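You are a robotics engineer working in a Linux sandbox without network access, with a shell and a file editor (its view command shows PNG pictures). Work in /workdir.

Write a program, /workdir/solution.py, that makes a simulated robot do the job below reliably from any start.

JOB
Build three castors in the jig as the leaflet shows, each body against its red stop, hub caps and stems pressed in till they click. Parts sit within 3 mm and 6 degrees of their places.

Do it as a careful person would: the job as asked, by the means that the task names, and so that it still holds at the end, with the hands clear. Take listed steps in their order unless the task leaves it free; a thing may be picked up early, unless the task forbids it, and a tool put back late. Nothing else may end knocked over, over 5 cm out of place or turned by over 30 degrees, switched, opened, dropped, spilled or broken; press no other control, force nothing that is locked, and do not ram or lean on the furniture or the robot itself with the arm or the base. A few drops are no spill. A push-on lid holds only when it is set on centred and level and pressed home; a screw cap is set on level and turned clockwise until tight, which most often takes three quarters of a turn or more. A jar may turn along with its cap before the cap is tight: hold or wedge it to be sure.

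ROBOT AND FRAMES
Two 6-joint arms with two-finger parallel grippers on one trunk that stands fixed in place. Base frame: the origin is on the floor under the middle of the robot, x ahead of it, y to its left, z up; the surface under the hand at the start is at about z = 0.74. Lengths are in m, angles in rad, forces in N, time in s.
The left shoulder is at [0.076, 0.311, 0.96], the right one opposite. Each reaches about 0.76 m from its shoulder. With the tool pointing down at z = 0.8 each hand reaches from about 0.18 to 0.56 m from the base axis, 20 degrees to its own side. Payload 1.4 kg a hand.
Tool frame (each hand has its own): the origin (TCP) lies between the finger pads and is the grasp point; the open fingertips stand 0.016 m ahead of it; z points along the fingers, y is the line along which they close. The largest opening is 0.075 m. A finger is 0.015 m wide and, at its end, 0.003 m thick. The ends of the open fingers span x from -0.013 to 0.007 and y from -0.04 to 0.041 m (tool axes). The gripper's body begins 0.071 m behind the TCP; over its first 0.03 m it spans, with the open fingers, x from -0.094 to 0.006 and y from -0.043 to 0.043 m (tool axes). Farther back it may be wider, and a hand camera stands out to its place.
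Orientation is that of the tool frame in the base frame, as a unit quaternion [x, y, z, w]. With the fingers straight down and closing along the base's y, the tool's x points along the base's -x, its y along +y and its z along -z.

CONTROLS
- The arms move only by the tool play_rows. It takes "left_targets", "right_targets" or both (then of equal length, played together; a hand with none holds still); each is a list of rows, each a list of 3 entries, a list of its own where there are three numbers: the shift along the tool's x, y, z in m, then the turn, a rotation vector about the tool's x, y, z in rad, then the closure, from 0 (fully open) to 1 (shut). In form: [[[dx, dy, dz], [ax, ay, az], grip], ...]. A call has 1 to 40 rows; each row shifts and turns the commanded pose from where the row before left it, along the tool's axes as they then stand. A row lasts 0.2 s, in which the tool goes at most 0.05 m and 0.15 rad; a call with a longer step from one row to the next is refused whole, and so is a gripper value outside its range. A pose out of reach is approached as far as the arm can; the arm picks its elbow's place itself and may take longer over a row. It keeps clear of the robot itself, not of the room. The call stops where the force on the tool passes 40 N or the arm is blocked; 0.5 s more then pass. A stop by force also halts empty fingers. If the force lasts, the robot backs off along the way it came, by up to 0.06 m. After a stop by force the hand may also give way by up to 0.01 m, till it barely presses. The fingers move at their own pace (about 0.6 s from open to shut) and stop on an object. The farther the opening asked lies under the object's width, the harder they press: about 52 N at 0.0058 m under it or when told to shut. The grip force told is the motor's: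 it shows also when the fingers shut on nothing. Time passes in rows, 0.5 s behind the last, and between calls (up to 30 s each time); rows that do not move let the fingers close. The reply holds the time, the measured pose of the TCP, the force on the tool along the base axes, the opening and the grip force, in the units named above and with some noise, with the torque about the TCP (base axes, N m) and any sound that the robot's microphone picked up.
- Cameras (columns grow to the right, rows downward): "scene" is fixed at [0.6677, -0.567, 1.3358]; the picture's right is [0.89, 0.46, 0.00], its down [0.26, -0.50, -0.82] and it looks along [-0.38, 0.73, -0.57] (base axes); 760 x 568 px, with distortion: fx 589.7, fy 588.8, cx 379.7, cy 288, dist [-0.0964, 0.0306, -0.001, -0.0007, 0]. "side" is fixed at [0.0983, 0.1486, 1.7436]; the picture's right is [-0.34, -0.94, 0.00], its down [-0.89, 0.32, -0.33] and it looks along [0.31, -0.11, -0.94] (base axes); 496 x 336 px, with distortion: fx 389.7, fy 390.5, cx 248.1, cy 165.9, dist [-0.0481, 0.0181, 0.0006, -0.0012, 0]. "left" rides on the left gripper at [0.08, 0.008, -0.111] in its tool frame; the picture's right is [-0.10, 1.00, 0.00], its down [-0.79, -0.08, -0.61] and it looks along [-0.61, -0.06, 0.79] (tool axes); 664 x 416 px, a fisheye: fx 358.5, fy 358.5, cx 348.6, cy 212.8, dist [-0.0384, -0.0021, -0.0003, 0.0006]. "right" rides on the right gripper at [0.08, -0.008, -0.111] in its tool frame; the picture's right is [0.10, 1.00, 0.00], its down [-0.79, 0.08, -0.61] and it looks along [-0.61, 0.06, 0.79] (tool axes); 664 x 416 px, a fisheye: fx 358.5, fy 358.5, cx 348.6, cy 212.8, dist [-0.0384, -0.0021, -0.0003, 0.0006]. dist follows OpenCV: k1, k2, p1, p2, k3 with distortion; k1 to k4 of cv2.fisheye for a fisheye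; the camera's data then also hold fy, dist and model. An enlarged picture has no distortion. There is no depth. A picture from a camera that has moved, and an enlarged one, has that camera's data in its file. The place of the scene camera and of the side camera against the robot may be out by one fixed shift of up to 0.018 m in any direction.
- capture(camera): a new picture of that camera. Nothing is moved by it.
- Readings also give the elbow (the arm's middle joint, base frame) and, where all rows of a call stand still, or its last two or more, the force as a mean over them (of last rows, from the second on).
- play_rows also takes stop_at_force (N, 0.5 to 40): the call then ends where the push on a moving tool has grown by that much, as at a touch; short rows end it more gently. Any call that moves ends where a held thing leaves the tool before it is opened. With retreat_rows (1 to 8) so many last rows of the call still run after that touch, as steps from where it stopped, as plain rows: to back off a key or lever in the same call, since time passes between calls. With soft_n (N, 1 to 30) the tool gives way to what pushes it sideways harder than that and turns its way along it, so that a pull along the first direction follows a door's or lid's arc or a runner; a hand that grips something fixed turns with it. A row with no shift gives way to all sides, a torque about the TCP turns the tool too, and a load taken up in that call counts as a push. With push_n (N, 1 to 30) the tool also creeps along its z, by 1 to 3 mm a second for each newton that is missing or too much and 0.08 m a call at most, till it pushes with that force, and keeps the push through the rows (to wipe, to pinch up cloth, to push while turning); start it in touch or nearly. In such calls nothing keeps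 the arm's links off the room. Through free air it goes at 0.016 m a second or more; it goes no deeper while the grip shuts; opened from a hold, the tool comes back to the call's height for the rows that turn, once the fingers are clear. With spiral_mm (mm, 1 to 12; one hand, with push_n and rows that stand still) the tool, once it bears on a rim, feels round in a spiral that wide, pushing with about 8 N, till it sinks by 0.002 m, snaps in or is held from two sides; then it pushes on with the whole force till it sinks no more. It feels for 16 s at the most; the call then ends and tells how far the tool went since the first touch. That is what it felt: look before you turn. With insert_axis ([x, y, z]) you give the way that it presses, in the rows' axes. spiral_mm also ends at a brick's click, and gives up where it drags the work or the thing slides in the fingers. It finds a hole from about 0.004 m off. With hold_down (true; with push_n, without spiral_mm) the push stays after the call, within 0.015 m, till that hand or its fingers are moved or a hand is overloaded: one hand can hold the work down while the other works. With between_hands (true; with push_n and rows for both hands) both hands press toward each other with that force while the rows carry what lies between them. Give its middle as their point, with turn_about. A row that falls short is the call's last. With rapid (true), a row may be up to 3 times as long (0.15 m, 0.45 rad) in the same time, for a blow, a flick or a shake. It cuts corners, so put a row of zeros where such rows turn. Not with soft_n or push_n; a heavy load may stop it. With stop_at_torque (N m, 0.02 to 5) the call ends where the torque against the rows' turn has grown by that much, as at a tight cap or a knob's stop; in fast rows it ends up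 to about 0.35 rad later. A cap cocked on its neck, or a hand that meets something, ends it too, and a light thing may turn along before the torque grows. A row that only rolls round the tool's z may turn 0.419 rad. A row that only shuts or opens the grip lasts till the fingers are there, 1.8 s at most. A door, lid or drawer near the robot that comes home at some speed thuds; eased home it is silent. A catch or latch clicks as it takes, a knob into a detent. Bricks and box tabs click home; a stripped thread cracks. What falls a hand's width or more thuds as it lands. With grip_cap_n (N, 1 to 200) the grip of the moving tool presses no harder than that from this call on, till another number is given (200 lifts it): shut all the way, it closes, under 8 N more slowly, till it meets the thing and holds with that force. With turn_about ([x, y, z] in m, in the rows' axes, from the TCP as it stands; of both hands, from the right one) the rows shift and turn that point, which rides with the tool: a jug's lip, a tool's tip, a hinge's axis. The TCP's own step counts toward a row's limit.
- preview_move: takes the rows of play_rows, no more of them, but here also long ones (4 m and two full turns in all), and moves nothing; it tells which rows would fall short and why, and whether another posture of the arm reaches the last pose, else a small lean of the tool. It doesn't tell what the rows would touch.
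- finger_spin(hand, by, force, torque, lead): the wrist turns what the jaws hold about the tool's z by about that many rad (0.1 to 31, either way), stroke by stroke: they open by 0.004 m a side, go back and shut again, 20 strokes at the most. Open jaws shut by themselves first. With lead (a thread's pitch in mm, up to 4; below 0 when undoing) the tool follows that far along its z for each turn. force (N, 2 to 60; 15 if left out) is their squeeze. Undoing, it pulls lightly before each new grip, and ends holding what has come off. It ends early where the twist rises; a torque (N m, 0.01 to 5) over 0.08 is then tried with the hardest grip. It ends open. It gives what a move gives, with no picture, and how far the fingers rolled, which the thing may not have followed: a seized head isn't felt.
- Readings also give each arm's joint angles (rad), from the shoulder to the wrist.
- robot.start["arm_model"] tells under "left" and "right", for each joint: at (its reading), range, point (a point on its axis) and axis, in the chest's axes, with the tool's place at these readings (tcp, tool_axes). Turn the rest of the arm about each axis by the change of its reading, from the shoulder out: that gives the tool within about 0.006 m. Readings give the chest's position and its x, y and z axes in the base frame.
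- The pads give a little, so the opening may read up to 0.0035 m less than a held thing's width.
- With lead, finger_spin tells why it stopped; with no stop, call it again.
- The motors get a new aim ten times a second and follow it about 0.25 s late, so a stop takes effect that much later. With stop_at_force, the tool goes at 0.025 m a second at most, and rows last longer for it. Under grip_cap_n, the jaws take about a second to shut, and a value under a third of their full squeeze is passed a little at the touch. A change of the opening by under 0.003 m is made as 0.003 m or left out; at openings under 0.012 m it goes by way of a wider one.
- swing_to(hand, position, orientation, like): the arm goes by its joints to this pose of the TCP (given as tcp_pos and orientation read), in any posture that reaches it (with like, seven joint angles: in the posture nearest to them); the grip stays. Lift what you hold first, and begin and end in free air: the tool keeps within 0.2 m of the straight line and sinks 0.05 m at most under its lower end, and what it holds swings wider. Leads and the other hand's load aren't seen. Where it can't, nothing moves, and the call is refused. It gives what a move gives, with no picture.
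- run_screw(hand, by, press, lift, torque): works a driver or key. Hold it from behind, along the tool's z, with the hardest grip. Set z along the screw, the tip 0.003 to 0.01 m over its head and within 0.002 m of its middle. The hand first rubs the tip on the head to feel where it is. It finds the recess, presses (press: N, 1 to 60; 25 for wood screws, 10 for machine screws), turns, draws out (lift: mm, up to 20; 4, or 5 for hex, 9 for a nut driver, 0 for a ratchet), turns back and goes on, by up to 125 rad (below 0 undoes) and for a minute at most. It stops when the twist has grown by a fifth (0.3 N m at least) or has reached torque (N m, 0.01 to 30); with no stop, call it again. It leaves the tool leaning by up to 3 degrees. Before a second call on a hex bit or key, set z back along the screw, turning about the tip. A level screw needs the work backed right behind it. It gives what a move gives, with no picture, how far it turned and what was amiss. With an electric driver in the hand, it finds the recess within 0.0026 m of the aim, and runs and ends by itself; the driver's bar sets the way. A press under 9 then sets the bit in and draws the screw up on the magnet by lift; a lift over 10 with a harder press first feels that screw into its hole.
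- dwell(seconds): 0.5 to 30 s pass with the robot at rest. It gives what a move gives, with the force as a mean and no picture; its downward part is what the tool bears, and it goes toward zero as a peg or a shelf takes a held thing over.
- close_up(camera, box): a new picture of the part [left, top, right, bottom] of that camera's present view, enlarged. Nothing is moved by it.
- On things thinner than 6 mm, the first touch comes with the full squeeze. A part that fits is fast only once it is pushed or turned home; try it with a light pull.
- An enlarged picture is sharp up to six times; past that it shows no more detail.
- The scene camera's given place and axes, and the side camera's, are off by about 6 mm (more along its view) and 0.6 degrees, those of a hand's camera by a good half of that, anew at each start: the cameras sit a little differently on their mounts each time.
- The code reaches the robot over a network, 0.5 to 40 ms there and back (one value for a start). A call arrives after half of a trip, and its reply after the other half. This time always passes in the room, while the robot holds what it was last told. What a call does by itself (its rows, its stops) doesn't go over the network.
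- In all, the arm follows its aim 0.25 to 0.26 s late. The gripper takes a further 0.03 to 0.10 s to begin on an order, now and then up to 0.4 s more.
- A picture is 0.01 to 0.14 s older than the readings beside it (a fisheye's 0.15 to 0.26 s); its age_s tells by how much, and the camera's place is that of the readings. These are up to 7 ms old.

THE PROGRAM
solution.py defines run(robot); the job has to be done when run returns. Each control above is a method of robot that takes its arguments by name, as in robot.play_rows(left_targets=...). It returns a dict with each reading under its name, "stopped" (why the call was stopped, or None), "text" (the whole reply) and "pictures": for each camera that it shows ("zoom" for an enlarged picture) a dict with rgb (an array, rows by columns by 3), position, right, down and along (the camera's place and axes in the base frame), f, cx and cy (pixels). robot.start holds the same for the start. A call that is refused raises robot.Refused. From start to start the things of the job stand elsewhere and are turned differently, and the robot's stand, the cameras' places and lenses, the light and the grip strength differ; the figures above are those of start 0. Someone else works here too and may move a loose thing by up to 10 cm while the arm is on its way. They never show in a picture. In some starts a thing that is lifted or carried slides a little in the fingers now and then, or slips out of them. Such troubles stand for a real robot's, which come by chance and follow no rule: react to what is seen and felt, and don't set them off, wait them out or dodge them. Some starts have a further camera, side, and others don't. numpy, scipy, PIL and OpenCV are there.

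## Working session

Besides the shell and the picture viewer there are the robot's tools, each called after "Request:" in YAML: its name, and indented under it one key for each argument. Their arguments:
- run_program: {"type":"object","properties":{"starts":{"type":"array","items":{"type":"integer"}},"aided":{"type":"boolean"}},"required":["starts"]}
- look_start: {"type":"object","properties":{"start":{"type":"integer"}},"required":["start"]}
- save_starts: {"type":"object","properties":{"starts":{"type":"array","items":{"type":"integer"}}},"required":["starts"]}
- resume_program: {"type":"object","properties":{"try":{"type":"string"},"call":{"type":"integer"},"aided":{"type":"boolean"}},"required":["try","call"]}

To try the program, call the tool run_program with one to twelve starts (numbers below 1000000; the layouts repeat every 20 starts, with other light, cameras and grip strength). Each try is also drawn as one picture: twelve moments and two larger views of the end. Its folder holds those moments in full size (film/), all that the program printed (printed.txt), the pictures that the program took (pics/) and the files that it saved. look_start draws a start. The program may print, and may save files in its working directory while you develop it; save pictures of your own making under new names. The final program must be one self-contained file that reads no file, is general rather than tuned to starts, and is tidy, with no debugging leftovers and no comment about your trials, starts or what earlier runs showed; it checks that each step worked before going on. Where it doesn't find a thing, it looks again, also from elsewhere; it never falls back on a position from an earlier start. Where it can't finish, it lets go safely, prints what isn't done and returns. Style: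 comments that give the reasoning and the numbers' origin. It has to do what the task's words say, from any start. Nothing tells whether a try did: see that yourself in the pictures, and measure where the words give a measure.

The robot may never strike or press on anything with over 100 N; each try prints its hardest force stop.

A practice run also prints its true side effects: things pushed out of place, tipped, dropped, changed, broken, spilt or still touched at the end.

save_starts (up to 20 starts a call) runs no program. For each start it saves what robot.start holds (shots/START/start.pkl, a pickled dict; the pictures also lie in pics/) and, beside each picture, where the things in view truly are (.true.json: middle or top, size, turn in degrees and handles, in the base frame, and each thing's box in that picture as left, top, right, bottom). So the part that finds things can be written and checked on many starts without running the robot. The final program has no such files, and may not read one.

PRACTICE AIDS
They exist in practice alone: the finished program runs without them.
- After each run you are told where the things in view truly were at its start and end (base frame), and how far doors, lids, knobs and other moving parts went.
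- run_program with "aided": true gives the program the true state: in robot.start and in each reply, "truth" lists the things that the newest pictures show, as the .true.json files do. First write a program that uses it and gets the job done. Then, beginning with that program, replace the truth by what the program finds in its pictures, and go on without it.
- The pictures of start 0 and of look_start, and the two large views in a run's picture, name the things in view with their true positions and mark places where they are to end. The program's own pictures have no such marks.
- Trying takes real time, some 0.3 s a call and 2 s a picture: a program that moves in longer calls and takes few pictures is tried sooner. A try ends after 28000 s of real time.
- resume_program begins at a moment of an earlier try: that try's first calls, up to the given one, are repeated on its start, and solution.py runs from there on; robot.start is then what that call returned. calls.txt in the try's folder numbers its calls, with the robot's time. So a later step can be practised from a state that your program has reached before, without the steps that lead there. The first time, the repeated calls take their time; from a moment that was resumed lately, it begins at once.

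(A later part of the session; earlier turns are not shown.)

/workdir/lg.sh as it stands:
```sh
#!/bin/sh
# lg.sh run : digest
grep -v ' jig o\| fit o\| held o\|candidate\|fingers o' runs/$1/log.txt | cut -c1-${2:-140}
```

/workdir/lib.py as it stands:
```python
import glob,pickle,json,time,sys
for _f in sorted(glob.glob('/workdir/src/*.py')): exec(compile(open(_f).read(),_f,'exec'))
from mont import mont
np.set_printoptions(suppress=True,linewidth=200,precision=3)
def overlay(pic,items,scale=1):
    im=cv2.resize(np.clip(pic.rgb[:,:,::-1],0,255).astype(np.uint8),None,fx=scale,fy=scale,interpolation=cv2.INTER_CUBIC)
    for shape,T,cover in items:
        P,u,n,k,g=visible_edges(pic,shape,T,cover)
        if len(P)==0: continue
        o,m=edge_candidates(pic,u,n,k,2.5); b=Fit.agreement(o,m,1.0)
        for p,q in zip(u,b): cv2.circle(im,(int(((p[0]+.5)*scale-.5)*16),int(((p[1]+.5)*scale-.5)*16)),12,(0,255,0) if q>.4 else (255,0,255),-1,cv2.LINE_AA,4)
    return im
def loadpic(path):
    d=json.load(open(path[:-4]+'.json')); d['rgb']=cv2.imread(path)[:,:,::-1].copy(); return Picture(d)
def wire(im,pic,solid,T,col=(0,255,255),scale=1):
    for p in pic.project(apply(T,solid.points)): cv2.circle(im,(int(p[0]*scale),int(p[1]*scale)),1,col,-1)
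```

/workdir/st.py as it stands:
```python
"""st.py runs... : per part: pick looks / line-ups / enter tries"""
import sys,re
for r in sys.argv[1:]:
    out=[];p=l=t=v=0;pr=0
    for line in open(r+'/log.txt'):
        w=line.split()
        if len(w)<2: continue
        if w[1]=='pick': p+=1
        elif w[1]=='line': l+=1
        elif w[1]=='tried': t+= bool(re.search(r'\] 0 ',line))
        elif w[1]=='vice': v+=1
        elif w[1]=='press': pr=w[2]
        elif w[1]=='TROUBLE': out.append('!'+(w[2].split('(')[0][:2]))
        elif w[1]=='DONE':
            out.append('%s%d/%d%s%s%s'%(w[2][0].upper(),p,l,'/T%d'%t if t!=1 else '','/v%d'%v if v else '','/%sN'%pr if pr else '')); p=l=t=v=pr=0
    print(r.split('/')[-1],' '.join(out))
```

Request:
run_program:
  starts: [68,69,70,71,72,73,74,75,76,77]

```text
start 68: the program ran to its end; ended at 1000 s after 621 calls; force stops 0; side effects: none; picture: runs/035_start68/film.png
truly, at the start (base frame, m): castor axle middle [0.324, -0.17, 0.78], turned -90.0 degrees; castor wheel middle [0.29, 0.366, 0.757], turned 42.0 degrees; castor wheel middle [0.298, 0.228, 0.757], turned 58.0 degrees; castor body middle [0.324, -0.097, 0.758], turned -90.0 degrees; castor axle middle [0.277, 0.033, 0.78], turned 28.0 degrees; castor wheel middle [0.394, 0.38, 0.757], turned -90.0 degrees; castor wheel middle [0.394, 0.3, 0.757], turned -90.0 degrees; castor body middle [0.414, -0.097, 0.758], turned -90.0 degrees; castor axle middle [0.359, -0.196, 0.78], turned 99.0 degrees; castor wheel middle [0.474, 0.38, 0.757], turned -90.0 degrees; castor wheel middle [0.474, 0.3, 0.757], turned -90.0 degrees; castor body middle [0.504, -0.097, 0.758], turned -90.0 degrees; hub cap middle [0.564, 0.155, 0.755],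 turned -90.0 degrees; castor stem middle [0.556, 0.37, 0.766], turned -90.0 degrees; hub cap middle [0.564, 0.095, 0.755], turned -90.0 degrees; castor stem middle [0.556, 0.315, 0.766], turned -90.0 degrees
truly, at the end (base frame, m): castor axle middle [0.435, 0.11, 0.79], turned -54.0 degrees; castor wheel middle [0.435, 0.199, 0.805], turned -20.0 degrees; castor wheel middle [0.435, 0.11, 0.805], turned 81.0 degrees; castor body middle [0.425, 0.193, 0.788], turned -91.0 degrees; castor axle middle [0.434, 0.02, 0.79], turned 53.0 degrees; castor wheel middle [0.434, 0.02, 0.77], turned -162.0 degrees; castor wheel middle [0.435, 0.11, 0.77], turned -149.0 degrees; castor body middle [0.425, 0.104, 0.788], turned -91.0 degrees; castor axle middle [0.435, 0.2, 0.79], turned 145.0 degrees; castor wheel middle [0.434, 0.02, 0.805], turned -138.0 degrees; castor wheel middle [0.434, 0.2, 0.77], turned -151.0 degrees; castor body middle [0.424, 0.013, 0.788], turned -90.0 degrees; hub cap middle [0.434, 0.02, 0.821], turned -114.0 degrees; castor stem middle [0.391, 0.177, 0.788], turned -91.0 degrees; hub cap middle [0.435, 0.11, 0.821], turned -90.0 degrees; castor stem middle [0.391, 0.089, 0.788], turned -91.0 degrees

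start 69: the program ran to its end; ended at 970 s after 575 calls; force stops 0; side effects: none; picture: runs/035_start69/film.png
truly, at the start (base frame, m): castor axle middle [0.287, -0.12, 0.78], turned -79.0 degrees; castor wheel middle [0.314, 0.45, 0.757], turned -90.0 degrees; castor wheel middle [0.296, 0.341, 0.757], turned 24.0 degrees; castor body middle [0.324, -0.027, 0.758], turned -90.0 degrees; castor axle middle [0.535, -0.122, 0.78], turned -147.0 degrees; castor wheel middle [0.394, 0.45, 0.757], turned -90.0 degrees; castor wheel middle [0.394, 0.37, 0.757], turned -90.0 degrees; castor body middle [0.414, -0.027, 0.758], turned -90.0 degrees; castor axle middle [0.59, -0.056, 0.78], turned -65.0 degrees; castor wheel middle [0.474, 0.45, 0.757], turned -90.0 degrees; castor wheel middle [0.474, 0.37, 0.757], turned -90.0 degrees; castor body middle [0.504, -0.027, 0.758], turned -90.0 degrees; hub cap middle [0.564, 0.225, 0.755], turned -90.0 degrees; castor stem middle [0.556, 0.441, 0.766], turned -90.0 degrees; hub cap middle [0.564, 0.165, 0.755], turned -90.0 degrees; castor stem middle [0.556, 0.386, 0.766], turned -90.0 degrees
truly, at the end (base frame, m): castor axle middle [0.434, 0.091, 0.79], turned -42.0 degrees; castor wheel middle [0.435, 0.271, 0.77], turned -161.0 degrees; castor wheel middle [0.435, 0.271, 0.805], turned -13.0 degrees; castor body middle [0.424, 0.264, 0.788], turned -92.0 degrees; castor axle middle [0.435, 0.181, 0.79], turned -135.0 degrees; castor wheel middle [0.435, 0.181, 0.77], turned -175.0 degrees; castor wheel middle [0.434, 0.091, 0.77], turned -160.0 degrees; castor body middle [0.425, 0.084, 0.788], turned -91.0 degrees; castor axle middle [0.435, 0.271, 0.79], turned -29.0 degrees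; castor wheel middle [0.435, 0.181, 0.805], turned -130.0 degrees; castor wheel middle [0.435, 0.09, 0.805], turned -126.0 degrees; castor body middle [0.424, 0.174, 0.788], turned -92.0 degrees; hub cap middle [0.434, 0.091, 0.821], turned -101.0 degrees; castor stem middle [0.39, 0.159, 0.788], turned -92.0 degrees; hub cap middle [0.435, 0.181, 0.821], turned -91.0 degrees; castor stem middle [0.39, 0.249, 0.788], turned -92.0 degrees

start 70: the program ran to its end; ended at 964 s after 595 calls; force stops 0; side effects: none; picture: runs/035_start70/film.png
truly, at the start (base frame, m): castor axle middle [0.338, 0.02, 0.78], turned -82.0 degrees; castor wheel middle [0.33, 0.445, 0.757], turned -63.0 degrees; castor wheel middle [0.35, 0.335, 0.757], turned -90.0 degrees; castor body middle [0.36, -0.062, 0.758], turned -90.0 degrees; castor axle middle [0.314, -0.154, 0.78], turned -69.0 degrees; castor wheel middle [0.43, 0.415, 0.757], turned -90.0 degrees; castor wheel middle [0.43, 0.335, 0.757], turned -90.0 degrees; castor body middle [0.45, -0.062, 0.758], turned -90.0 degrees; castor axle middle [0.366, -0.158, 0.78], turned 132.0 degrees; castor wheel middle [0.51, 0.415, 0.757], turned -90.0 degrees; castor wheel middle [0.51, 0.335, 0.757], turned -90.0 degrees; castor body middle [0.54, -0.062, 0.758], turned -90.0 degrees; hub cap middle [0.6, 0.19, 0.755], turned -90.0 degrees; castor stem middle [0.592, 0.406, 0.766], turned -90.0 degrees; hub cap middle [0.6, 0.13, 0.755], turned -90.0 degrees; castor stem middle [0.592, 0.351, 0.766], turned -90.0 degrees
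truly, at the end (base frame, m): castor axle middle [0.47, 0.055, 0.79], turned -69.0 degrees; castor wheel middle [0.47, 0.235, 0.77], turned -144.0 degrees; castor wheel middle [0.47, 0.145, 0.805], turned -115.0 degrees; castor body middle [0.46, 0.138, 0.788], turned -91.0 degrees; castor axle middle [0.47, 0.145, 0.79], turned -36.0 degrees; castor wheel middle [0.47, 0.145, 0.77], turned -162.0 degrees; castor wheel middle [0.47, 0.055, 0.77], turned -150.0 degrees; castor body middle [0.46, 0.048, 0.788], turned -90.0 degrees; castor wheel middle [0.47, 0.235, 0.805], turned -115.0 degrees; castor wheel middle [0.47, 0.055, 0.805], turned -125.0 degrees; castor body middle [0.46, 0.229, 0.788], turned -92.0 degrees; hub cap middle [0.47, 0.055, 0.821], turned -78.0 degrees; castor stem middle [0.426, 0.214, 0.788], turned -92.0 degrees; hub cap middle [0.47, 0.145, 0.821], turned -57.0 degrees; castor stem middle [0.427, 0.032, 0.788], turned -90.0 degrees; hub cap middle [0.47, 0.235, 0.821], turned -43.0 degrees

start 71: the program ran to its end; ended at 976 s after 600 calls; force stops 0; side effects: none; picture: runs/035_start71/film.png
truly, at the start (base frame, m): castor axle middle [0.266, 0.017, 0.78], turned -14.0 degrees; castor wheel middle [0.314, 0.45, 0.757], turned -90.0 degrees; castor wheel middle [0.334, 0.323, 0.757], turned -144.0 degrees; castor body middle [0.324, -0.027, 0.758], turned -90.0 degrees; castor axle middle [0.532, -0.105, 0.78], turned -162.0 degrees; castor wheel middle [0.617, 0.479, 0.757], turned 11.0 degrees; castor wheel middle [0.394, 0.37, 0.757], turned -90.0 degrees; castor body middle [0.414, -0.027, 0.758], turned -90.0 degrees; castor axle middle [0.281, 0.061, 0.78], turned -155.0 degrees; castor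 wheel middle [0.502, 0.472, 0.757], turned 140.0 degrees; castor wheel middle [0.474, 0.37, 0.757], turned -90.0 degrees; castor body middle [0.504, -0.027, 0.758], turned -90.0 degrees; hub cap middle [0.564, 0.225, 0.755], turned -90.0 degrees; castor stem middle [0.556, 0.441, 0.766], turned -90.0 degrees; hub cap middle [0.564, 0.165, 0.755], turned -90.0 degrees; castor stem middle [0.556, 0.386, 0.766], turned -90.0 degrees
truly, at the end (base frame, m): castor axle middle [0.435, 0.091, 0.79], turned 24.0 degrees; castor wheel middle [0.435, 0.181, 0.77], turned -174.0 degrees; castor wheel middle [0.435, 0.271, 0.77], turned 157.0 degrees; castor body middle [0.425, 0.264, 0.788], turned -91.0 degrees; castor axle middle [0.435, 0.271, 0.79], turned -124.0 degrees; castor wheel middle [0.435, 0.271, 0.805], turned -12.0 degrees; castor wheel middle [0.435, 0.091, 0.77], turned -162.0 degrees; castor body middle [0.425, 0.084, 0.788], turned -91.0 degrees; castor axle middle [0.435, 0.18, 0.79], turned -117.0 degrees; castor wheel middle [0.435, 0.18, 0.805], turned 117.0 degrees; castor wheel middle [0.435, 0.091, 0.805], turned -126.0 degrees; castor body middle [0.425, 0.173, 0.788], turned -91.0 degrees; hub cap middle [0.435, 0.091, 0.821], turned -100.0 degrees; castor stem middle [0.391, 0.249, 0.788], turned -91.0 degrees; hub cap middle [0.435, 0.18, 0.821], turned -89.0 degrees; castor stem middle [0.392, 0.158, 0.788], turned -91.0 degrees

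start 72: the program ran to its end; ended at 1033 s after 621 calls; force stops 0; side effects: none; picture: runs/035_start72/film.png
truly, at the start (base frame, m): castor axle middle [0.333, -0.132, 0.78], turned 136.0 degrees; castor wheel middle [0.35, 0.415, 0.757], turned -90.0 degrees; castor wheel middle [0.35, 0.335, 0.757], turned -90.0 degrees; castor body middle [0.36, -0.062, 0.758], turned -90.0 degrees; castor axle middle [0.549, -0.165, 0.78], turned 152.0 degrees; castor wheel middle [0.43, 0.415, 0.757], turned -90.0 degrees; castor wheel middle [0.43, 0.335, 0.757], turned -90.0 degrees; castor body middle [0.45, -0.062, 0.758], turned -90.0 degrees; castor axle middle [0.342, 0.019, 0.78], turned 72.0 degrees; castor wheel middle [0.51, 0.415, 0.757], turned -90.0 degrees; castor wheel middle [0.51, 0.335, 0.757], turned -90.0 degrees; castor body middle [0.54, -0.062, 0.758], turned -90.0 degrees; hub cap middle [0.6, 0.19, 0.755], turned -90.0 degrees; castor stem middle [0.592, 0.406, 0.766], turned -90.0 degrees; hub cap middle [0.6, 0.13, 0.755], turned -90.0 degrees; castor stem middle [0.592, 0.351, 0.766], turned -90.0 degrees
truly, at the end (base frame, m): castor axle middle [0.47, 0.145, 0.79], turned 172.0 degrees; castor wheel middle [0.47, 0.235, 0.77], turned -162.0 degrees; castor wheel middle [0.469, 0.056, 0.805], turned -128.0 degrees; castor body middle [0.46, 0.228, 0.788], turned -91.0 degrees; castor axle middle [0.47, 0.235, 0.79], turned -173.0 degrees; castor wheel middle [0.47, 0.145, 0.77], turned -163.0 degrees; castor wheel middle [0.47, 0.055, 0.77], turned -151.0 degrees; castor body middle [0.46, 0.048, 0.788], turned -90.0 degrees; castor axle middle [0.47, 0.056, 0.79], turned 84.0 degrees; castor wheel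 middle [0.47, 0.235, 0.805], turned -114.0 degrees; castor wheel middle [0.47, 0.145, 0.805], turned -114.0 degrees; castor body middle [0.46, 0.139, 0.788], turned -90.0 degrees; hub cap middle [0.47, 0.056, 0.821], turned -79.0 degrees; castor stem middle [0.427, 0.212, 0.788], turned -91.0 degrees; hub cap middle [0.47, 0.145, 0.821], turned -54.0 degrees; castor stem middle [0.427, 0.123, 0.788], turned -90.0 degrees

start 73: the program ran to its end; ended at 1067 s after 674 calls; force stops 0; side effects: none; picture: runs/035_start73/film.png
truly, at the start (base frame, m): castor axle middle [0.367, -0.158, 0.78], turned 176.0 degrees; castor wheel middle [0.323, 0.424, 0.757], turned 6.0 degrees; castor wheel middle [0.25, 0.336, 0.757], turned 136.0 degrees; castor body middle [0.289, -0.062, 0.758], turned -90.0 degrees; castor axle middle [0.517, -0.165, 0.78], turned 151.0 degrees; castor wheel middle [0.615, 0.436, 0.757], turned -5.0 degrees; castor wheel middle [0.359, 0.335, 0.757], turned -90.0 degrees; castor body middle [0.379, -0.062, 0.758], turned -90.0 degrees; castor axle middle [0.569, -0.096, 0.78], turned -107.0 degrees; castor wheel middle [0.439, 0.415, 0.757], turned -90.0 degrees; castor wheel middle [0.439, 0.335, 0.757], turned -90.0 degrees; castor body middle [0.469, -0.062, 0.758], turned -90.0 degrees; hub cap middle [0.529, 0.19, 0.755], turned -90.0 degrees; castor stem middle [0.521, 0.406, 0.766], turned -90.0 degrees; hub cap middle [0.529, 0.13, 0.755], turned -90.0 degrees; castor stem middle [0.521, 0.351, 0.766], turned -90.0 degrees
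truly, at the end (base frame, m): castor axle middle [0.399, 0.055, 0.79], turned -161.0 degrees; castor wheel middle [0.399, 0.055, 0.805], turned -55.0 degrees; castor wheel middle [0.4, 0.145, 0.805], turned 51.0 degrees; castor body middle [0.389, 0.229, 0.788], turned -92.0 degrees; castor axle middle [0.399, 0.145, 0.79], turned -174.0 degrees; castor wheel middle [0.399, 0.235, 0.806], turned -31.0 degrees; castor wheel middle [0.399, 0.235, 0.77], turned -137.0 degrees; castor body middle [0.389, 0.049, 0.788], turned -91.0 degrees; castor axle middle [0.4, 0.235, 0.79], turned -71.0 degrees; castor wheel middle [0.399, 0.146, 0.77], turned -161.0 degrees; castor wheel middle [0.399, 0.056, 0.77], turned -151.0 degrees; castor body middle [0.389, 0.139, 0.788], turned -92.0 degrees; hub cap middle [0.399, 0.055, 0.821], turned -113.0 degrees; castor stem middle [0.355, 0.214, 0.788], turned -92.0 degrees; hub cap middle [0.399, 0.145, 0.821], turned -90.0 degrees; castor stem middle [0.356, 0.124, 0.788], turned -92.0 degrees

start 74: the program ran to its end; ended at 1214 s after 723 calls; force stops 0; side effects: none; picture: runs/035_start74/film.png
truly, at the start (base frame, m): castor axle middle [0.708, 0.016, 0.78], turned 8.0 degrees; castor wheel middle [0.362, 0.496, 0.757], turned 10.0 degrees; castor wheel middle [0.21, 0.184, 0.757], turned -45.0 degrees; castor body middle [0.498, -0.089, 0.758], turned -45.0 degrees; castor axle middle [0.362, -0.033, 0.78], turned 124.0 degrees; castor wheel middle [0.21, 0.297, 0.757], turned -45.0 degrees; castor wheel middle [0.267, 0.241, 0.757], turned -45.0 degrees; castor body middle [0.562, -0.026, 0.758], turned -45.0 degrees; castor axle middle [0.513, -0.181, 0.78], turned -17.0 degrees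; castor wheel middle [0.267, 0.354, 0.757], turned -45.0 degrees; castor wheel middle [0.324, 0.297, 0.757], turned -45.0 degrees; castor body middle [0.626, 0.038, 0.758], turned -45.0 degrees; hub cap middle [0.49, 0.258, 0.755], turned -45.0 degrees; castor stem middle [0.332, 0.405, 0.766], turned -45.0 degrees; hub cap middle [0.532, 0.216, 0.755], turned -45.0 degrees; castor stem middle [0.371, 0.366, 0.766], turned -45.0 degrees
truly, at the end (base frame, m): castor axle middle [0.366, 0.199, 0.79], turned 67.0 degrees; castor wheel middle [0.493, 0.071, 0.77], turned -50.0 degrees; castor wheel middle [0.43, 0.135, 0.805], turned -140.0 degrees; castor body middle [0.491, 0.059, 0.788], turned -47.0 degrees; castor axle middle [0.493, 0.071, 0.79], turned 144.0 degrees; castor wheel middle [0.366, 0.199, 0.805], turned 1.0 degrees; castor wheel middle [0.366, 0.199, 0.77], turned -9.0 degrees; castor body middle [0.428, 0.122, 0.788], turned -45.0 degrees; castor axle middle [0.43, 0.135, 0.79], turned 16.0 degrees; castor wheel middle [0.494, 0.071, 0.805], turned -144.0 degrees; castor wheel middle [0.429, 0.135, 0.77], turned -59.0 degrees; castor body middle [0.364, 0.187, 0.788], turned -46.0 degrees; hub cap middle [0.493, 0.071, 0.821], turned -69.0 degrees; castor stem middle [0.416, 0.088, 0.788], turned -45.0 degrees; hub cap middle [0.43, 0.135, 0.821], turned -58.0 degrees; castor stem middle [0.478, 0.025, 0.788], turned -47.0 degrees

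start 75: the program ran to its end; ended at 946 s after 570 calls; force stops 0; side effects: none; picture: runs/035_start75/film.png
truly, at the start (base frame, m): castor axle middle [0.505, -0.132, 0.78], turned 106.0 degrees; castor wheel middle [0.279, 0.415, 0.757], turned -90.0 degrees; castor wheel middle [0.279, 0.335, 0.757], turned -90.0 degrees; castor body middle [0.289, -0.062, 0.758], turned -90.0 degrees; castor axle middle [0.308, -0.146, 0.78], turned -27.0 degrees; castor wheel middle [0.359, 0.415, 0.757], turned -90.0 degrees; castor wheel middle [0.359, 0.335, 0.757], turned -90.0 degrees; castor body middle [0.379, -0.062, 0.758], turned -90.0 degrees; castor axle middle [0.233, 0.03, 0.78], turned 174.0 degrees; castor wheel middle [0.465, 0.447, 0.757], turned -144.0 degrees; castor wheel middle [0.439, 0.335, 0.757], turned -90.0 degrees; castor body middle [0.469, -0.062, 0.758], turned -90.0 degrees; hub cap middle [0.529, 0.19, 0.755], turned -90.0 degrees; castor stem middle [0.521, 0.406, 0.766], turned -90.0 degrees; hub cap middle [0.529, 0.13, 0.755], turned -90.0 degrees; castor stem middle [0.521, 0.351, 0.766], turned -90.0 degrees
truly, at the end (base frame, m): castor axle middle [0.4, 0.235, 0.79], turned 139.0 degrees; castor wheel middle [0.4, 0.145, 0.805], turned -176.0 degrees; castor wheel middle [0.4, 0.235, 0.805], turned -152.0 degrees; castor body middle [0.39, 0.228, 0.788], turned -91.0 degrees; castor axle middle [0.399, 0.055, 0.79], turned 0.0 degrees; castor wheel middle [0.399, 0.145, 0.77], turned -174.0 degrees; castor wheel middle [0.399, 0.235, 0.77], turned -151.0 degrees; castor body middle [0.388, 0.049, 0.788], turned -92.0 degrees; castor axle middle [0.399, 0.145, 0.79], turned -173.0 degrees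; castor wheel middle [0.399, 0.055, 0.806], turned 153.0 degrees; castor wheel middle [0.399, 0.055, 0.77], turned -159.0 degrees; castor body middle [0.39, 0.138, 0.788], turned -91.0 degrees; hub cap middle [0.399, 0.055, 0.821], turned -112.0 degrees; castor stem middle [0.355, 0.034, 0.788], turned -92.0 degrees; hub cap middle [0.399, 0.145, 0.821], turned -91.0 degrees; castor stem middle [0.356, 0.213, 0.788], turned -91.0 degrees

start 76: the program ran to its end; ended at 1153 s after 638 calls; force stops 0; side effects: none; picture: runs/035_start76/film.png
truly, at the start (base frame, m): castor axle middle [0.298, -0.139, 0.747], turned 3.0 degrees; castor wheel middle [0.279, 0.486, 0.757], turned -90.0 degrees; castor wheel middle [0.279, 0.406, 0.757], turned -90.0 degrees; castor body middle [0.289, 0.009, 0.758], turned -90.0 degrees; castor axle middle [0.523, -0.091, 0.78], turned -66.0 degrees; castor wheel middle [0.359, 0.486, 0.757], turned -90.0 degrees; castor wheel middle [0.359, 0.406, 0.757], turned -90.0 degrees; castor body middle [0.379, 0.009, 0.758], turned -90.0 degrees; castor axle middle [0.472, -0.086, 0.78], turned -151.0 degrees; castor wheel middle [0.439, 0.486, 0.757], turned -90.0 degrees; castor wheel middle [0.439, 0.406, 0.757], turned -90.0 degrees; castor body middle [0.469, 0.009, 0.758], turned -90.0 degrees; hub cap middle [0.529, 0.261, 0.755], turned -90.0 degrees; castor stem middle [0.521, 0.476, 0.766], turned -90.0 degrees; hub cap middle [0.529, 0.201, 0.755], turned -90.0 degrees; castor stem middle [0.521, 0.421, 0.766], turned -90.0 degrees
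truly, at the end (base frame, m): castor axle middle [0.4, 0.306, 0.79], turned 63.0 degrees; castor wheel middle [0.4, 0.306, 0.77], turned 163.0 degrees; castor wheel middle [0.4, 0.306, 0.805], turned -140.0 degrees; castor body middle [0.389, 0.3, 0.788], turned -92.0 degrees; castor axle middle [0.4, 0.216, 0.79], turned -42.0 degrees; castor wheel middle [0.399, 0.126, 0.77], turned 177.0 degrees; castor wheel middle [0.4, 0.216, 0.77], turned -161.0 degrees; castor body middle [0.389, 0.12, 0.788], turned -92.0 degrees; castor axle middle [0.399, 0.126, 0.79], turned -126.0 degrees; castor wheel middle [0.4, 0.216, 0.806], turned -127.0 degrees; castor wheel middle [0.399, 0.126, 0.805], turned -127.0 degrees; castor body middle [0.389, 0.209, 0.788], turned -92.0 degrees; hub cap middle [0.399, 0.126, 0.821], turned -113.0 degrees; castor stem middle [0.356, 0.285, 0.788], turned -92.0 degrees; hub cap middle [0.4, 0.216, 0.821], turned -89.0 degrees; castor stem middle [0.356, 0.195, 0.788], turned -92.0 degrees

start 77: the program ran to its end; ended at 1336 s after 690 calls; force stops 0; side effects: none; picture: runs/035_start77/film.png
truly, at the start (base frame, m): castor axle middle [0.236, -0.034, 0.78], turned 81.0 degrees; castor wheel middle [0.279, 0.486, 0.757], turned -90.0 degrees; castor wheel middle [0.279, 0.406, 0.757], turned -90.0 degrees; castor body middle [0.289, 0.009, 0.758], turned -90.0 degrees; castor axle middle [0.497, -0.138, 0.747], turned 161.0 degrees; castor wheel middle [0.359, 0.486, 0.757], turned -90.0 degrees; castor wheel middle [0.359, 0.406, 0.757], turned -90.0 degrees; castor body middle [0.379, 0.009, 0.758], turned -90.0 degrees; castor axle middle [0.257, -0.09, 0.78], turned 61.0 degrees; castor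 wheel middle [0.439, 0.486, 0.757], turned -90.0 degrees; castor wheel middle [0.439, 0.406, 0.757], turned -90.0 degrees; castor body middle [0.469, 0.009, 0.758], turned -90.0 degrees; hub cap middle [0.529, 0.261, 0.755], turned -90.0 degrees; castor stem middle [0.521, 0.476, 0.766], turned -90.0 degrees; hub cap middle [0.529, 0.201, 0.755], turned -90.0 degrees; castor stem middle [0.521, 0.421, 0.766], turned -90.0 degrees
truly, at the end (base frame, m): castor axle middle [0.399, 0.216, 0.79], turned 118.0 degrees; castor wheel middle [0.399, 0.306, 0.77], turned -173.0 degrees; castor wheel middle [0.399, 0.306, 0.805], turned -138.0 degrees; castor body middle [0.389, 0.299, 0.788], turned -91.0 degrees; castor axle middle [0.399, 0.306, 0.79], turned -91.0 degrees; castor wheel middle [0.399, 0.126, 0.77], turned -172.0 degrees; castor wheel middle [0.399, 0.216, 0.77], turned -142.0 degrees; castor body middle [0.389, 0.119, 0.788], turned -91.0 degrees; castor axle middle [0.399, 0.126, 0.79], turned 99.0 degrees; castor wheel middle [0.4, 0.216, 0.805], turned -128.0 degrees; castor wheel middle [0.399, 0.126, 0.805], turned -127.0 degrees; castor body middle [0.389, 0.21, 0.788], turned -92.0 degrees; hub cap middle [0.399, 0.126, 0.821], turned -101.0 degrees; castor stem middle [0.356, 0.195, 0.788], turned -92.0 degrees; hub cap middle [0.399, 0.216, 0.821], turned -87.0 degrees; castor stem middle [0.356, 0.104, 0.788], turned -91.0 degrees
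Not done: castor 3 lacks its stem and all after it: no stem is to be found
```

```bash
cd /workdir; cat > chk.sh <<'E'
#!/bin/sh
for d in runs/$1_*; do echo "== $d: $(cat $d/printed.txt | head -3) snaps: $(grep -i -c 'snap' $d/log.txt) off: $(grep 'off stop' $d/log.txt | tr -d '[]' | awk '{printf "%s ",$6}')"; grep 'TROUBLE' $d/log.txt | cut -c1-110; done
E
chmod +x chk.sh; ./chk.sh 035; python3 st.py runs/035_*; ./lg.sh 035_start77 150 | awk '$1>=585' | head -90
```

```text
== runs/035_start68:  snaps: 6 off: 0.28 1.92 0.1 
== runs/035_start69:  snaps: 6 off: 1.41 1.98 1.86 
== runs/035_start70:  snaps: 6 off: -0.19 0.37 1.87 
== runs/035_start71:  snaps: 6 off: 1.57 0.26 1.47 
== runs/035_start72:  snaps: 6 off: 0.5 0.88 0.21 
292 TROUBLE Lost('a stem is not where it was')
364 TROUBLE Lost('a cap is not where it was')
397 TROUBLE Lost('a cap is not where it was')
== runs/035_start73:  snaps: 6 off: 1.35 2.09 1.72 
== runs/035_start74:  snaps: 6 off: 1.37 -0.4 0.07 
175 TROUBLE Trouble('the fingers do not get round the axle')
282 TROUBLE Lost('a body is not where it was')
== runs/035_start75:  snaps: 6 off: 2.02 1.23 0.68 
== runs/035_start76:  snaps: 6 off: 2.19 2.1 1.74 
== runs/035_start77: Not done: castor 3 lacks its stem and all after it: no stem is to be found snaps: 5 off: 1.04 2.38 1.99 
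504 TROUBLE Stopped('stopped in row 7 (left hand): the held thing left the tool; the commanded pose is now the
035_start68 A2/1 A2/4 A3/1 W1/1 W1/5 W1/1 B1/7 B2/6 B1/3 W1/3 W2/1 W1/1 C4/5/12N C2/1/15N C4/4/12N S3/3/v2 S4/7/v1 S2/7/v1
035_start69 A2/4 A1/3 A1/3 W2/1 W1/1 W1/2 B3/1 B2/3 B2/2 W1/2 W2/2 W1/2 C1/2/15N C1/1/12N C1/3/15N S1/4/v2 S1/3/T2/v3 S1/4/T2/v3
035_start70 A3/5 A2/3 A1/3 W1/4 W1/2 W1/1 B1/3 B1/1 B4/4 W1/4 W2/1 W1/1 C1/3/12N C1/3/12N C3/6/15N S3/7/v3 S1/3/v2 S1/3/v3
035_start71 A1/7 A2/2 A1/5 W3/1 W2/2 W1/1 B1/1 B1/8 B3/1 W2/3 W3/3 W2/3 C3/3/12N C3/1/12N C2/2/15N S1/4/v2 S1/2/v2 S1/6/v3
035_start72 A1/4 A2/3 A3/5 W2/3 W1/1 W1/1 B1/4 B3/3 B5/3 !Lo W1/2 W1/1 W1/1 !Lo C1/1/15N !Lo C1/2/15N C2/3/15N S2/4/v3 S1/6/v2 S1/4/v3
035_start73 A1/4/T2 A2/9 A3/25/T5 W1/1 W2/3 W1/1 B2/2 B2/7 B3/3 W1/1 W1/2 W5/2 C1/1/12N C3/2/15N C1/2/12N S4/2/v2 S2/4/v2 S1/3/v3
035_start74 A2/12/T2 A3/5 !Tr A8/4 W1/3 W1/1 W1/2 !Lo B1/4 B2/3 B5/1 W1/1 W1/1 W1/2 C1/4/15N C1/2/15N C1/5/15N S1/8/v2 S1/7/v5 S1/5/v2
035_start75 A1/4 A3/3 A4/2 W1/1 W1/1 W1/2 B1/2 B1/2 B2/3 W1/1 W1/3 W1/1 C1/4/12N C3/1/15N C1/2/15N S1/2/v3 S2/3/v3 S1/6/v3
035_start76 A2/2 A4/3 A4/1 W2/4 W1/1 W1/1 B3/4 B3/1 B1/2 W1/1 W3/1 W2/1 C2/4/15N C1/3/15N C2/3/15N S1/4/v2 S1/4/v3 S2/2/v3
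035_start77 A3/12/T2 A1/3 A7/15/T4 W2/2 W1/1 W1/1 B1/3 B1/5 B1/1 W1/1 W1/1 W1/1 C3/1/15N C1/2/15N C1/1/12N !St S3/5/v2 S1/2/v3
586 line up ahead 4.86 miss [-0.08 -0.32  0.51] askew 1.30
587 tried [ 0.  0. -0.] 0 6.01 [-0.05  0.2  -0.22]
588 home -0.51 [ 0.17 -0.03 -0.83]
594 sitting stem 0.68 [-1.92 -0.55 -0.68] 2.02 0.03
599 vice miss [1.62 2.98 1.43] [-0.17 -0.02 -0.77]
601 vice miss [0.74 0.74 1.07] [-0.29 -0.1  -0.17]
603 vice miss [ 0.49 -0.19  0.12] [-0.53 -0.21  0.28]
605 TEXT heard: snap
606 clamped 55.50 52.80 [ 0.41  1.87 -3.4 ] 5
610 DONE stem 1 1070.20
614 landed [ -0.69   7.91 -12.69   5.24  -1.51  -1.27]
629 confirm stem 0.37 [ 86. 156.  17.]
630 confirm stem 0.43 [ 90. 152.   6.]
665 confirm stem 0.40 [ 81. 153.  17.]
666 confirm stem 0.40 [ 90. 151.   6.]
669 off stop 0.67 [-0.    1.04  0.32] -1.15
672 off stop 0.66 [-0.95  2.38 -0.43] -2.88
677 vice miss [ 1.24  1.38 -0.47] [-0.32  0.13  0.13]
679 vice miss [ 2.19 -0.28 -0.06] [-0.59 -0.    0.52]
682 clamped 55.90 53.00 [-0.32  0.26 -1.51] 5
689 off stop 0.63 [ 0.29  1.99 -0.44] -1.98
690 cpu 343.97
```

View /workdir/runs/035_start77/film.png

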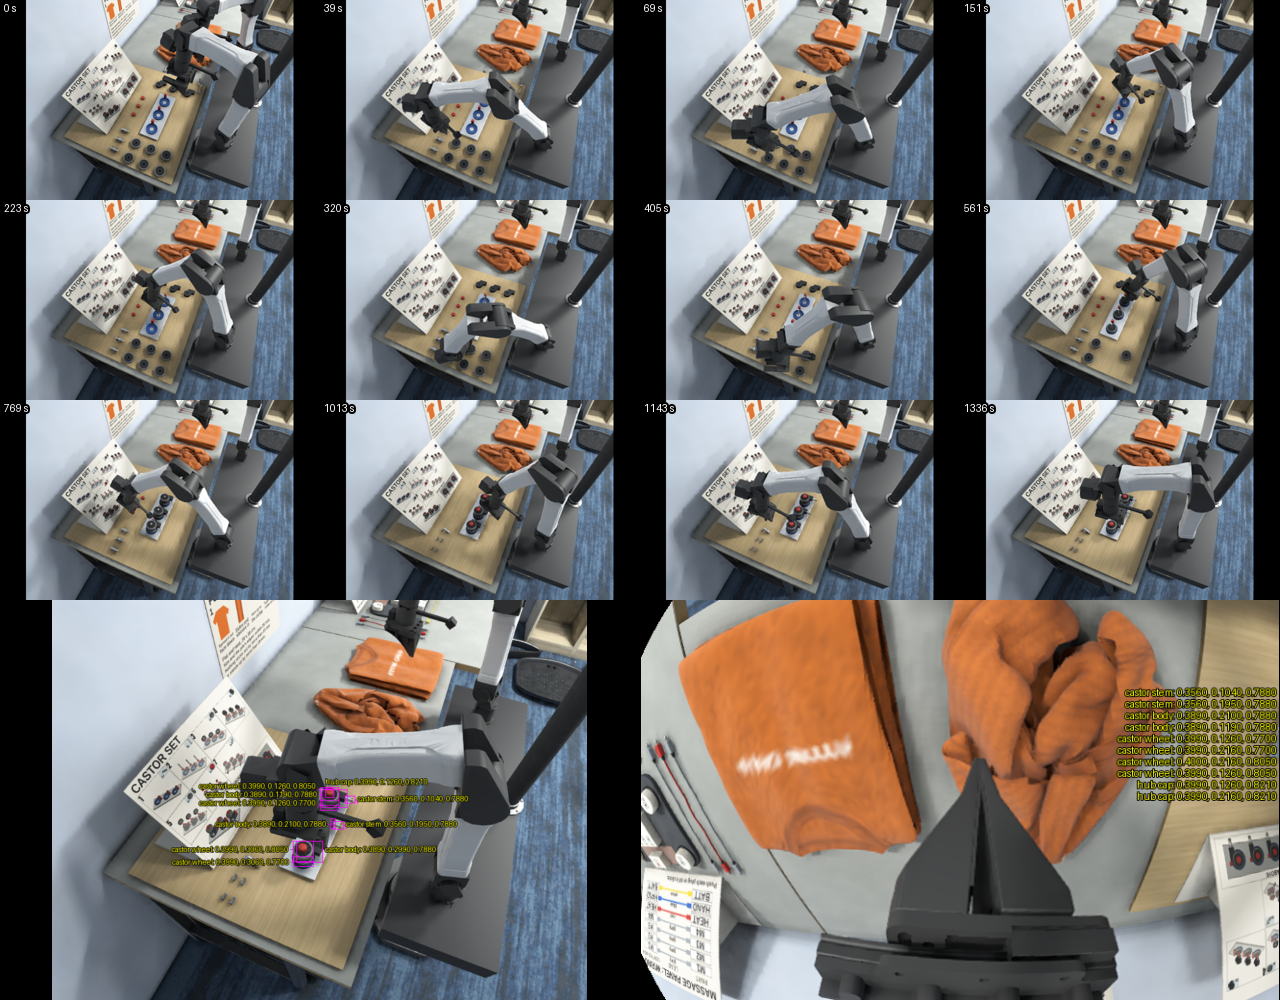

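```bash
cd /workdir && awk '$1>=498 && $1<=520' runs/035_start77/log.txt | cut -c1-170 | grep -v ' jig o' | head -60; awk '$1>=627 && $1<=631' runs/035_start77/log.txt | cut -c1-150 | grep -v candidate | head -30;  cat ov.py | tail -25
```

```text
498    fit o656_stem n 107 share 0.77 moved [ 0.92 -0.5   0.62] [-0.31  0.24 -0.05]
498    fit o657_stem n 109 share 0.76 moved [ 0.97 -0.12  0.42] [-0.3   0.22 -0.06]
498    fit o658_stem n 105 share 0.70 moved [ 0.64  2.1  -0.57] [-0.53  0.32 -0.01]
499    fit o660_stem n 247 share 0.66 moved [0.27 0.22 0.47] [-0.14  0.08 -0.  ]
501    fit o662_stem n 140 share 0.73 moved [0.04 0.38 0.11] [-0.06  0.07  0.  ]
501 pick miss [ 1.25 -0.25  0.1 ] [ 0.1  -0.28  0.16]
503 shut 9.60 53.00
504 STOPPED stopped in row 7 (left hand): the held thing left the tool; the commanded pose is now the measured one
504 TEXT stopped in row 7 (left hand): the held thing left the tool; the commanded pose is now the measured one
504 TROUBLE Stopped('stopped in row 7 (left hand): the held thing left the tool; the commanded pose is now the measured one')
507 landed [-0.97  3.63 16.33 -9.35  0.59 -0.84]
510    fit o665_stem n 95 share 0.46 moved [-0.3  -0.37 -2.2 ] [-6.51 -0.19  0.  ]
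510    fit o666_stem n 109 share 0.52 moved [0.08 3.38 0.49] [ 4.77  0.06 -0.01]
510 candidate stem 0.28 0.49 [ 87. 156.  17.] 1.74
510    fit o667_stem n 28 share 0.63 moved [ 0.14  1.55 -0.21] [ 0.12 -0.02 -0.01]
510    fit o668_stem n 50 share 0.35 moved [ 0.14  1.88 -4.59] [-0.34  0.06  0.01]
510 candidate stem 0.23 0.44 [-26. 125.  27.] -0.12
511    fit o670_stem n 230 share 0.37 moved [-0.34 -7.11 -1.21] [-4.3  -0.4  -0.01]
511    fit o671_stem n 234 share 0.33 moved [-0.26 -1.87 -0.16] [-0.36 -0.31 -0.  ]
511    fit o672_stem n 232 share 0.37 moved [ 0.25  0.68 -5.07] [ 0.19  0.11 -0.  ]
511    fit o673_stem n 232 share 0.33 moved [-0.23 -3.05  4.98] [-2.4  -0.08 -0.  ]
511    fit o674_stem n 232 share 0.35 moved [-0.19 -3.68 -0.49] [ 2.43 -0.1  -0.01]
511    fit o675_stem n 234 share 0.34 moved [-0.1   3.18  0.23] [-0.72 -0.15  0.01]
511    fit o676_stem n 258 share 0.23 moved [-0.84 -4.18  3.97] [ 2.75 -1.17 -0.02]
511    fit o677_stem n 243 share 0.21 moved [ 2.25  4.93 -2.49] [0.34 2.46 0.02]
511    fit o678_stem n 258 share 0.24 moved [ 1.16 -4.42 -3.2 ] [ 2.1  -3.99 -0.02]
511    fit o679_stem n 243 share 0.26 moved [ 1.86  5.32 -1.77] [1.42 3.57 0.02]
511    fit o680_stem n 232 share 0.36 moved [-0.46 -6.44  6.76] [-3.06 -0.71 -0.02]
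511    fit o681_stem n 209 share 0.28 moved [-0.94  3.47  0.19] [-6.54  0.52  0.01]
511    fit o682_stem n 224 share 0.30 moved [-1.28 -2.89 -1.16] [-4.65  1.13 -0.01]
511    fit o683_stem n 184 share 0.36 moved [ 2.33  0.8  -5.6 ] [-5.21  8.69  0.  ]
511    fit o684_stem n 212 share 0.38 moved [ 0.89 -6.5  -3.21] [-3.93 -1.51 -0.03]
511    fit o685_stem n 165 share 0.44 moved [-0.86  2.55  0.23] [-5.5   1.35  0.01]
511    fit o686_stem n 116 share 0.20 moved [2.78 3.34 3.7 ] [-5.14 -1.93  0.01]
511    fit o687_stem n 157 share 0.42 moved [-2.45  2.23  5.19] [-5.68  3.48  0.01]
511    fit o688_stem n 82 share 0.11 moved [-1.75  6.62  0.03] [-5.93  9.58  0.03]
511    fit o689_stem n 121 share 0.29 moved [ 1.04 -0.25 -4.82] [-4.03  4.06 -0.  ]
511    fit o690_stem n 232 share 0.39 moved [ 0.9  -0.54  0.32] [-1.02 -0.52 -0.01]
511 confirm stem 0.37 [ 87. 156.  17.]
514    fit o693_stem n 251 share 0.24 moved [-0.06  4.35  3.61] [0.21 0.07 0.  ]
514    fit o694_stem n 251 share 0.21 moved [-0.02  0.03  6.52] [0.15 0.03 0.  ]
514    fit o695_stem n 251 share 0.26 moved [-0.05 -0.21  5.13] [-1.31 -0.04  0.  ]
514    fit o696_stem n 251 share 0.25 moved [-0.06 -0.08  5.13] [ 0.02 -0.05  0.  ]
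514    fit o697_stem n 251 share 0.25 moved [-0.04 -5.18 -0.14] [ 0.03 -0.06  0.  ]
514    fit o698_stem n 249 share 0.24 moved [0.22 5.52 0.77] [ 1.65  0.31 -0.01]
514    fit o699_stem n 255 share 0.22 moved [-1.78  3.88  4.61] [-1.18 -1.32 -0.  ]
514    fit o700_stem n 233 share 0.24 moved [-2.62 -4.1  -5.02] [ 0.68 -2.4  -0.  ]
514    fit o701_stem n 254 share 0.23 moved [-6.12  4.02  2.59] [ 0.34 -2.69  0.  ]
514    fit o702_stem n 241 share 0.17 moved [-0.68  0.95 -5.27] [8.17 1.61 0.  ]
514    fit o703_stem n 254 share 0.23 moved [-5.42  4.05  1.73] [ 0.51 -4.07  0.  ]
514    fit o704_stem n 234 share 0.22 moved [-5.67 -4.24 -1.38] [-0.95  0.35 -0.01]
514    fit o705_stem n 251 share 0.24 moved [-3.93  4.2   6.19] [0.4  0.11 0.  ]
514    fit o706_stem n 230 share 0.25 moved [-5.75 -3.99  1.16] [ 0.55 -4.76 -0.01]
514    fit o707_stem n 251 share 0.26 moved [-1.4   4.11  5.58] [-1.07  1.26 -0.  ]
514    fit o708_stem n 234 share 0.27 moved [-6.1  -4.01 -1.09] [ 0.99  4.39 -0.01]
514    fit o709_stem n 251 share 0.26 moved [ 0.81  4.2  -1.18] [-1.08  0.59 -0.  ]
514    fit o710_stem n 230 share 0.26 moved [ 2.31 -4.57  1.1 ] [-0.75 -2.28  0.  ]
514    fit o711_stem n 194 share 0.15 moved [-4.64 -3.96  4.12] [7.96 2.43 0.  ]
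514    fit o712_stem n 230 share 0.26 moved [ 1.64 -4.23  3.22] [ 0.9 -4.1  0. ]
514    fit o713_stem n 230 share 0.27 moved [-0.2   0.    0.53] [-0.1  -1.57 -0.  ]
628    jig o896_jig n 43 share 0.74 moved [ 0.66 -0.64  0.03] [ 0.02 -0.12 -0.21]
629    jig o897_jig n 43 share 0.74 moved [ 0.02 -0.06 -0.07] [-0.03  0.02 -0.05]
629    fit o898_stem n 253 share 0.41 moved [-0.07 -2.   -0.17] [-0.05  0.03  0.  ]
629    fit o899_stem n 253 share 0.39 moved [-0.01  0.03 -0.6 ] [-1.15 -0.06  0.  ]
629    fit o900_stem n 253 share 0.41 moved [-0.17 -0.57 -5.21] [-0.16 -0.03  0.01]
629    fit o901_stem n 250 share 0.36 moved [ 0.12 -2.52  3.87] [-4.04  0.11 -0.01]
629    fit o902_stem n 253 share 0.37 moved [ 0.21 -5.22 -0.74] [ 0.33 -0.02 -0.01]
629    fit o903_stem n 251 share 0.38 moved [ 0.09  1.97 -1.33] [-4.83 -0.05 -0.01]
629    fit o904_stem n 256 share 0.21 moved [-5.35 -1.15  2.55] [ 2.38 -2.93  0.01]
629    fit o905_stem n 236 share 0.25 moved [ 0.37  0.65 -1.71] [-2.92 -0.36  0.  ]
629    fit o906_stem n 257 share 0.21 moved [ 1.36  0.4  -3.13] [ 4.69 -5.97 -0.  ]
629    fit o907_stem n 244 share 0.26 moved [-1.98  1.07 -0.75] [ 0.29  6.99 -0.  ]
629    fit o908_stem n 250 share 0.38 moved [ 1.69 -5.16  7.45] [-4.19  4.68 -0.01]
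629    fit o909_stem n 238 share 0.31 moved [-2.07 -0.92  0.45] [-5.1   3.39 -0.01]
629    fit o910_stem n 254 share 0.40 moved [-2.87 -2.11 -1.91] [-0.29 -4.03  0.01]
629    fit o911_stem n 234 share 0.40 moved [ 2.32  0.32 -5.98] [-5.8   4.    0.01]
629    fit o912_stem n 254 share 0.41 moved [ 1.49 -4.93 -3.82] [-5.14 -7.98 -0.01]
629    fit o913_stem n 234 share 0.41 moved [ 5.36  0.1  -3.89] [-3.54  4.33  0.01]
629    fit o914_stem n 251 share 0.29 moved [-2.39 -3.5   3.8 ] [-5.98  1.91  0.  ]
629    fit o915_stem n 238 share 0.43 moved [ 9.31 -0.    1.82] [-3.43  5.56  0.02]
629    fit o916_stem n 249 share 0.28 moved [ 3.05 -1.93  1.43] [-1.51 -3.89 -0.01]
629    fit o917_stem n 230 share 0.29 moved [-6.15 -1.33  0.8 ] [-5.13 -0.99 -0.02]
629    fit o918_stem n 255 share 0.40 moved [-0.49  0.06 -0.26] [ 0.02 -6.27  0.  ]
629 confirm stem 0.37 [ 86. 156.  17.]
629    fit o919_stem n 109 share 0.52 moved [-0.15 -5.14 -3.3 ] [-3.14  0.01  0.32]
629    fit o920_stem n 113 share 0.43 moved [-0.01  0.87  1.36] [-3.05 -0.14  0.35]
629    fit o921_stem n 26 share 0.48 moved [0.34 2.65 3.5 ] [ 5.85  0.02 -0.64]
629    fit o922_stem n 112 share 0.52 moved [-0.33  1.46 -4.42] [ 0.31  0.05 -0.05]
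629    fit o923_stem n 104 share 0.40 moved [ 0.23 -4.27 -0.12] [-2.76  0.03  0.28]
629    fit o924_stem n 0 share 0.00 moved [0. 0. 0.] [0. 0. 0.]
"""ov.py run cols size fitnumber[:picindex]... -> tmp/ov.png"""
exec(open('/workdir/lib.py').read())
SOLIDS=[s for sh in (JIG,WHEEL,BODY,AXLE,CAP,STEM) for s in sh.solids]+JIG.rings+FINGERS[-1]+FINGERS[1]+PALM+JIG.walls+[SLAB]
SH={s.name:s for s in (JIG,WHEEL,BODY,AXLE,CAP,STEM,OPEN_FINGERS)}
def load(run):
    d=pickle.load(open(run+'/rec.pkl','rb'))
    files=sorted(f for f in glob.glob(run+'/pics/*.png') if not f.split('/')[-1].startswith('000'))
    idx=[p['index'] for n,kw,q in d['rec'] for p in q['pictures'].values()]
    files=[p['file'] for n,kw,q in d['rec'] for p in q['pictures'].values() if 'file' in p]+files
    assert len(files)==len(idx),(len(files),len(idx))
    d['file']=dict(zip(idx,files)); d['fit']={int(f['name'][1:].split('_')[0]):f for f in d['fits']}
    return d
def cover_of(f): return [(SOLIDS[i],T) for i,T in f['cover'] if i>=0]
def shape_of(f): return SH[f['name'].split('_')[1]]
def refit(d,k): f=d['fit'][k]; return Fit([loadpic(d['file'][i]) for i in f['pics']],shape_of(f),f['guess'],f['root'],cover_of(f))
if __name__=='__main__':
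    d=load(sys.argv[1]); ims=[]; labs=[]; size=int(sys.argv[3])
    for a in sys.argv[4:]:
        raw=a.endswith('r'); a=a.rstrip('r'); k,*p=a.split(':'); f=d['fit'][int(k)]
        pic=loadpic(d['file'][f['pics'][int(p[0]) if p else -1]])
        im=overlay(pic,[] if raw else [(shape_of(f),f['T'],cover_of(f))],size/max(pic.rgb.shape[:2]))
        ims.append(im); labs.append('%s %.2f'%(f['name'],f['share']))
    mont(ims,'tmp/ov.png',int(sys.argv[2]),1,labs)
```

```bash
cd /workdir && python3 ov.py runs/035_start77 3 420 670r 693r 898r 670 693 915; grep -n 'confirm stem' runs/035_start77/log.txt
```

```text
198: 43 confirm stem 0.70 [ 99. 207.  17.]
202: 46 confirm stem 0.72 [100. 262.  17.]
205: 47 confirm stem 0.72 [100. 151.  17.]
937:511 confirm stem 0.37 [ 87. 156.  17.]
967:514 confirm stem 0.25 [ 40. 129.  26.]
1040:517 confirm stem 0.50 [ 97. 155.  -3.]
1213:629 confirm stem 0.37 [ 86. 156.  17.]
1259:630 confirm stem 0.43 [ 90. 152.   6.]
1405:665 confirm stem 0.40 [ 81. 153.  17.]
1470:666 confirm stem 0.40 [ 90. 151.   6.]
```

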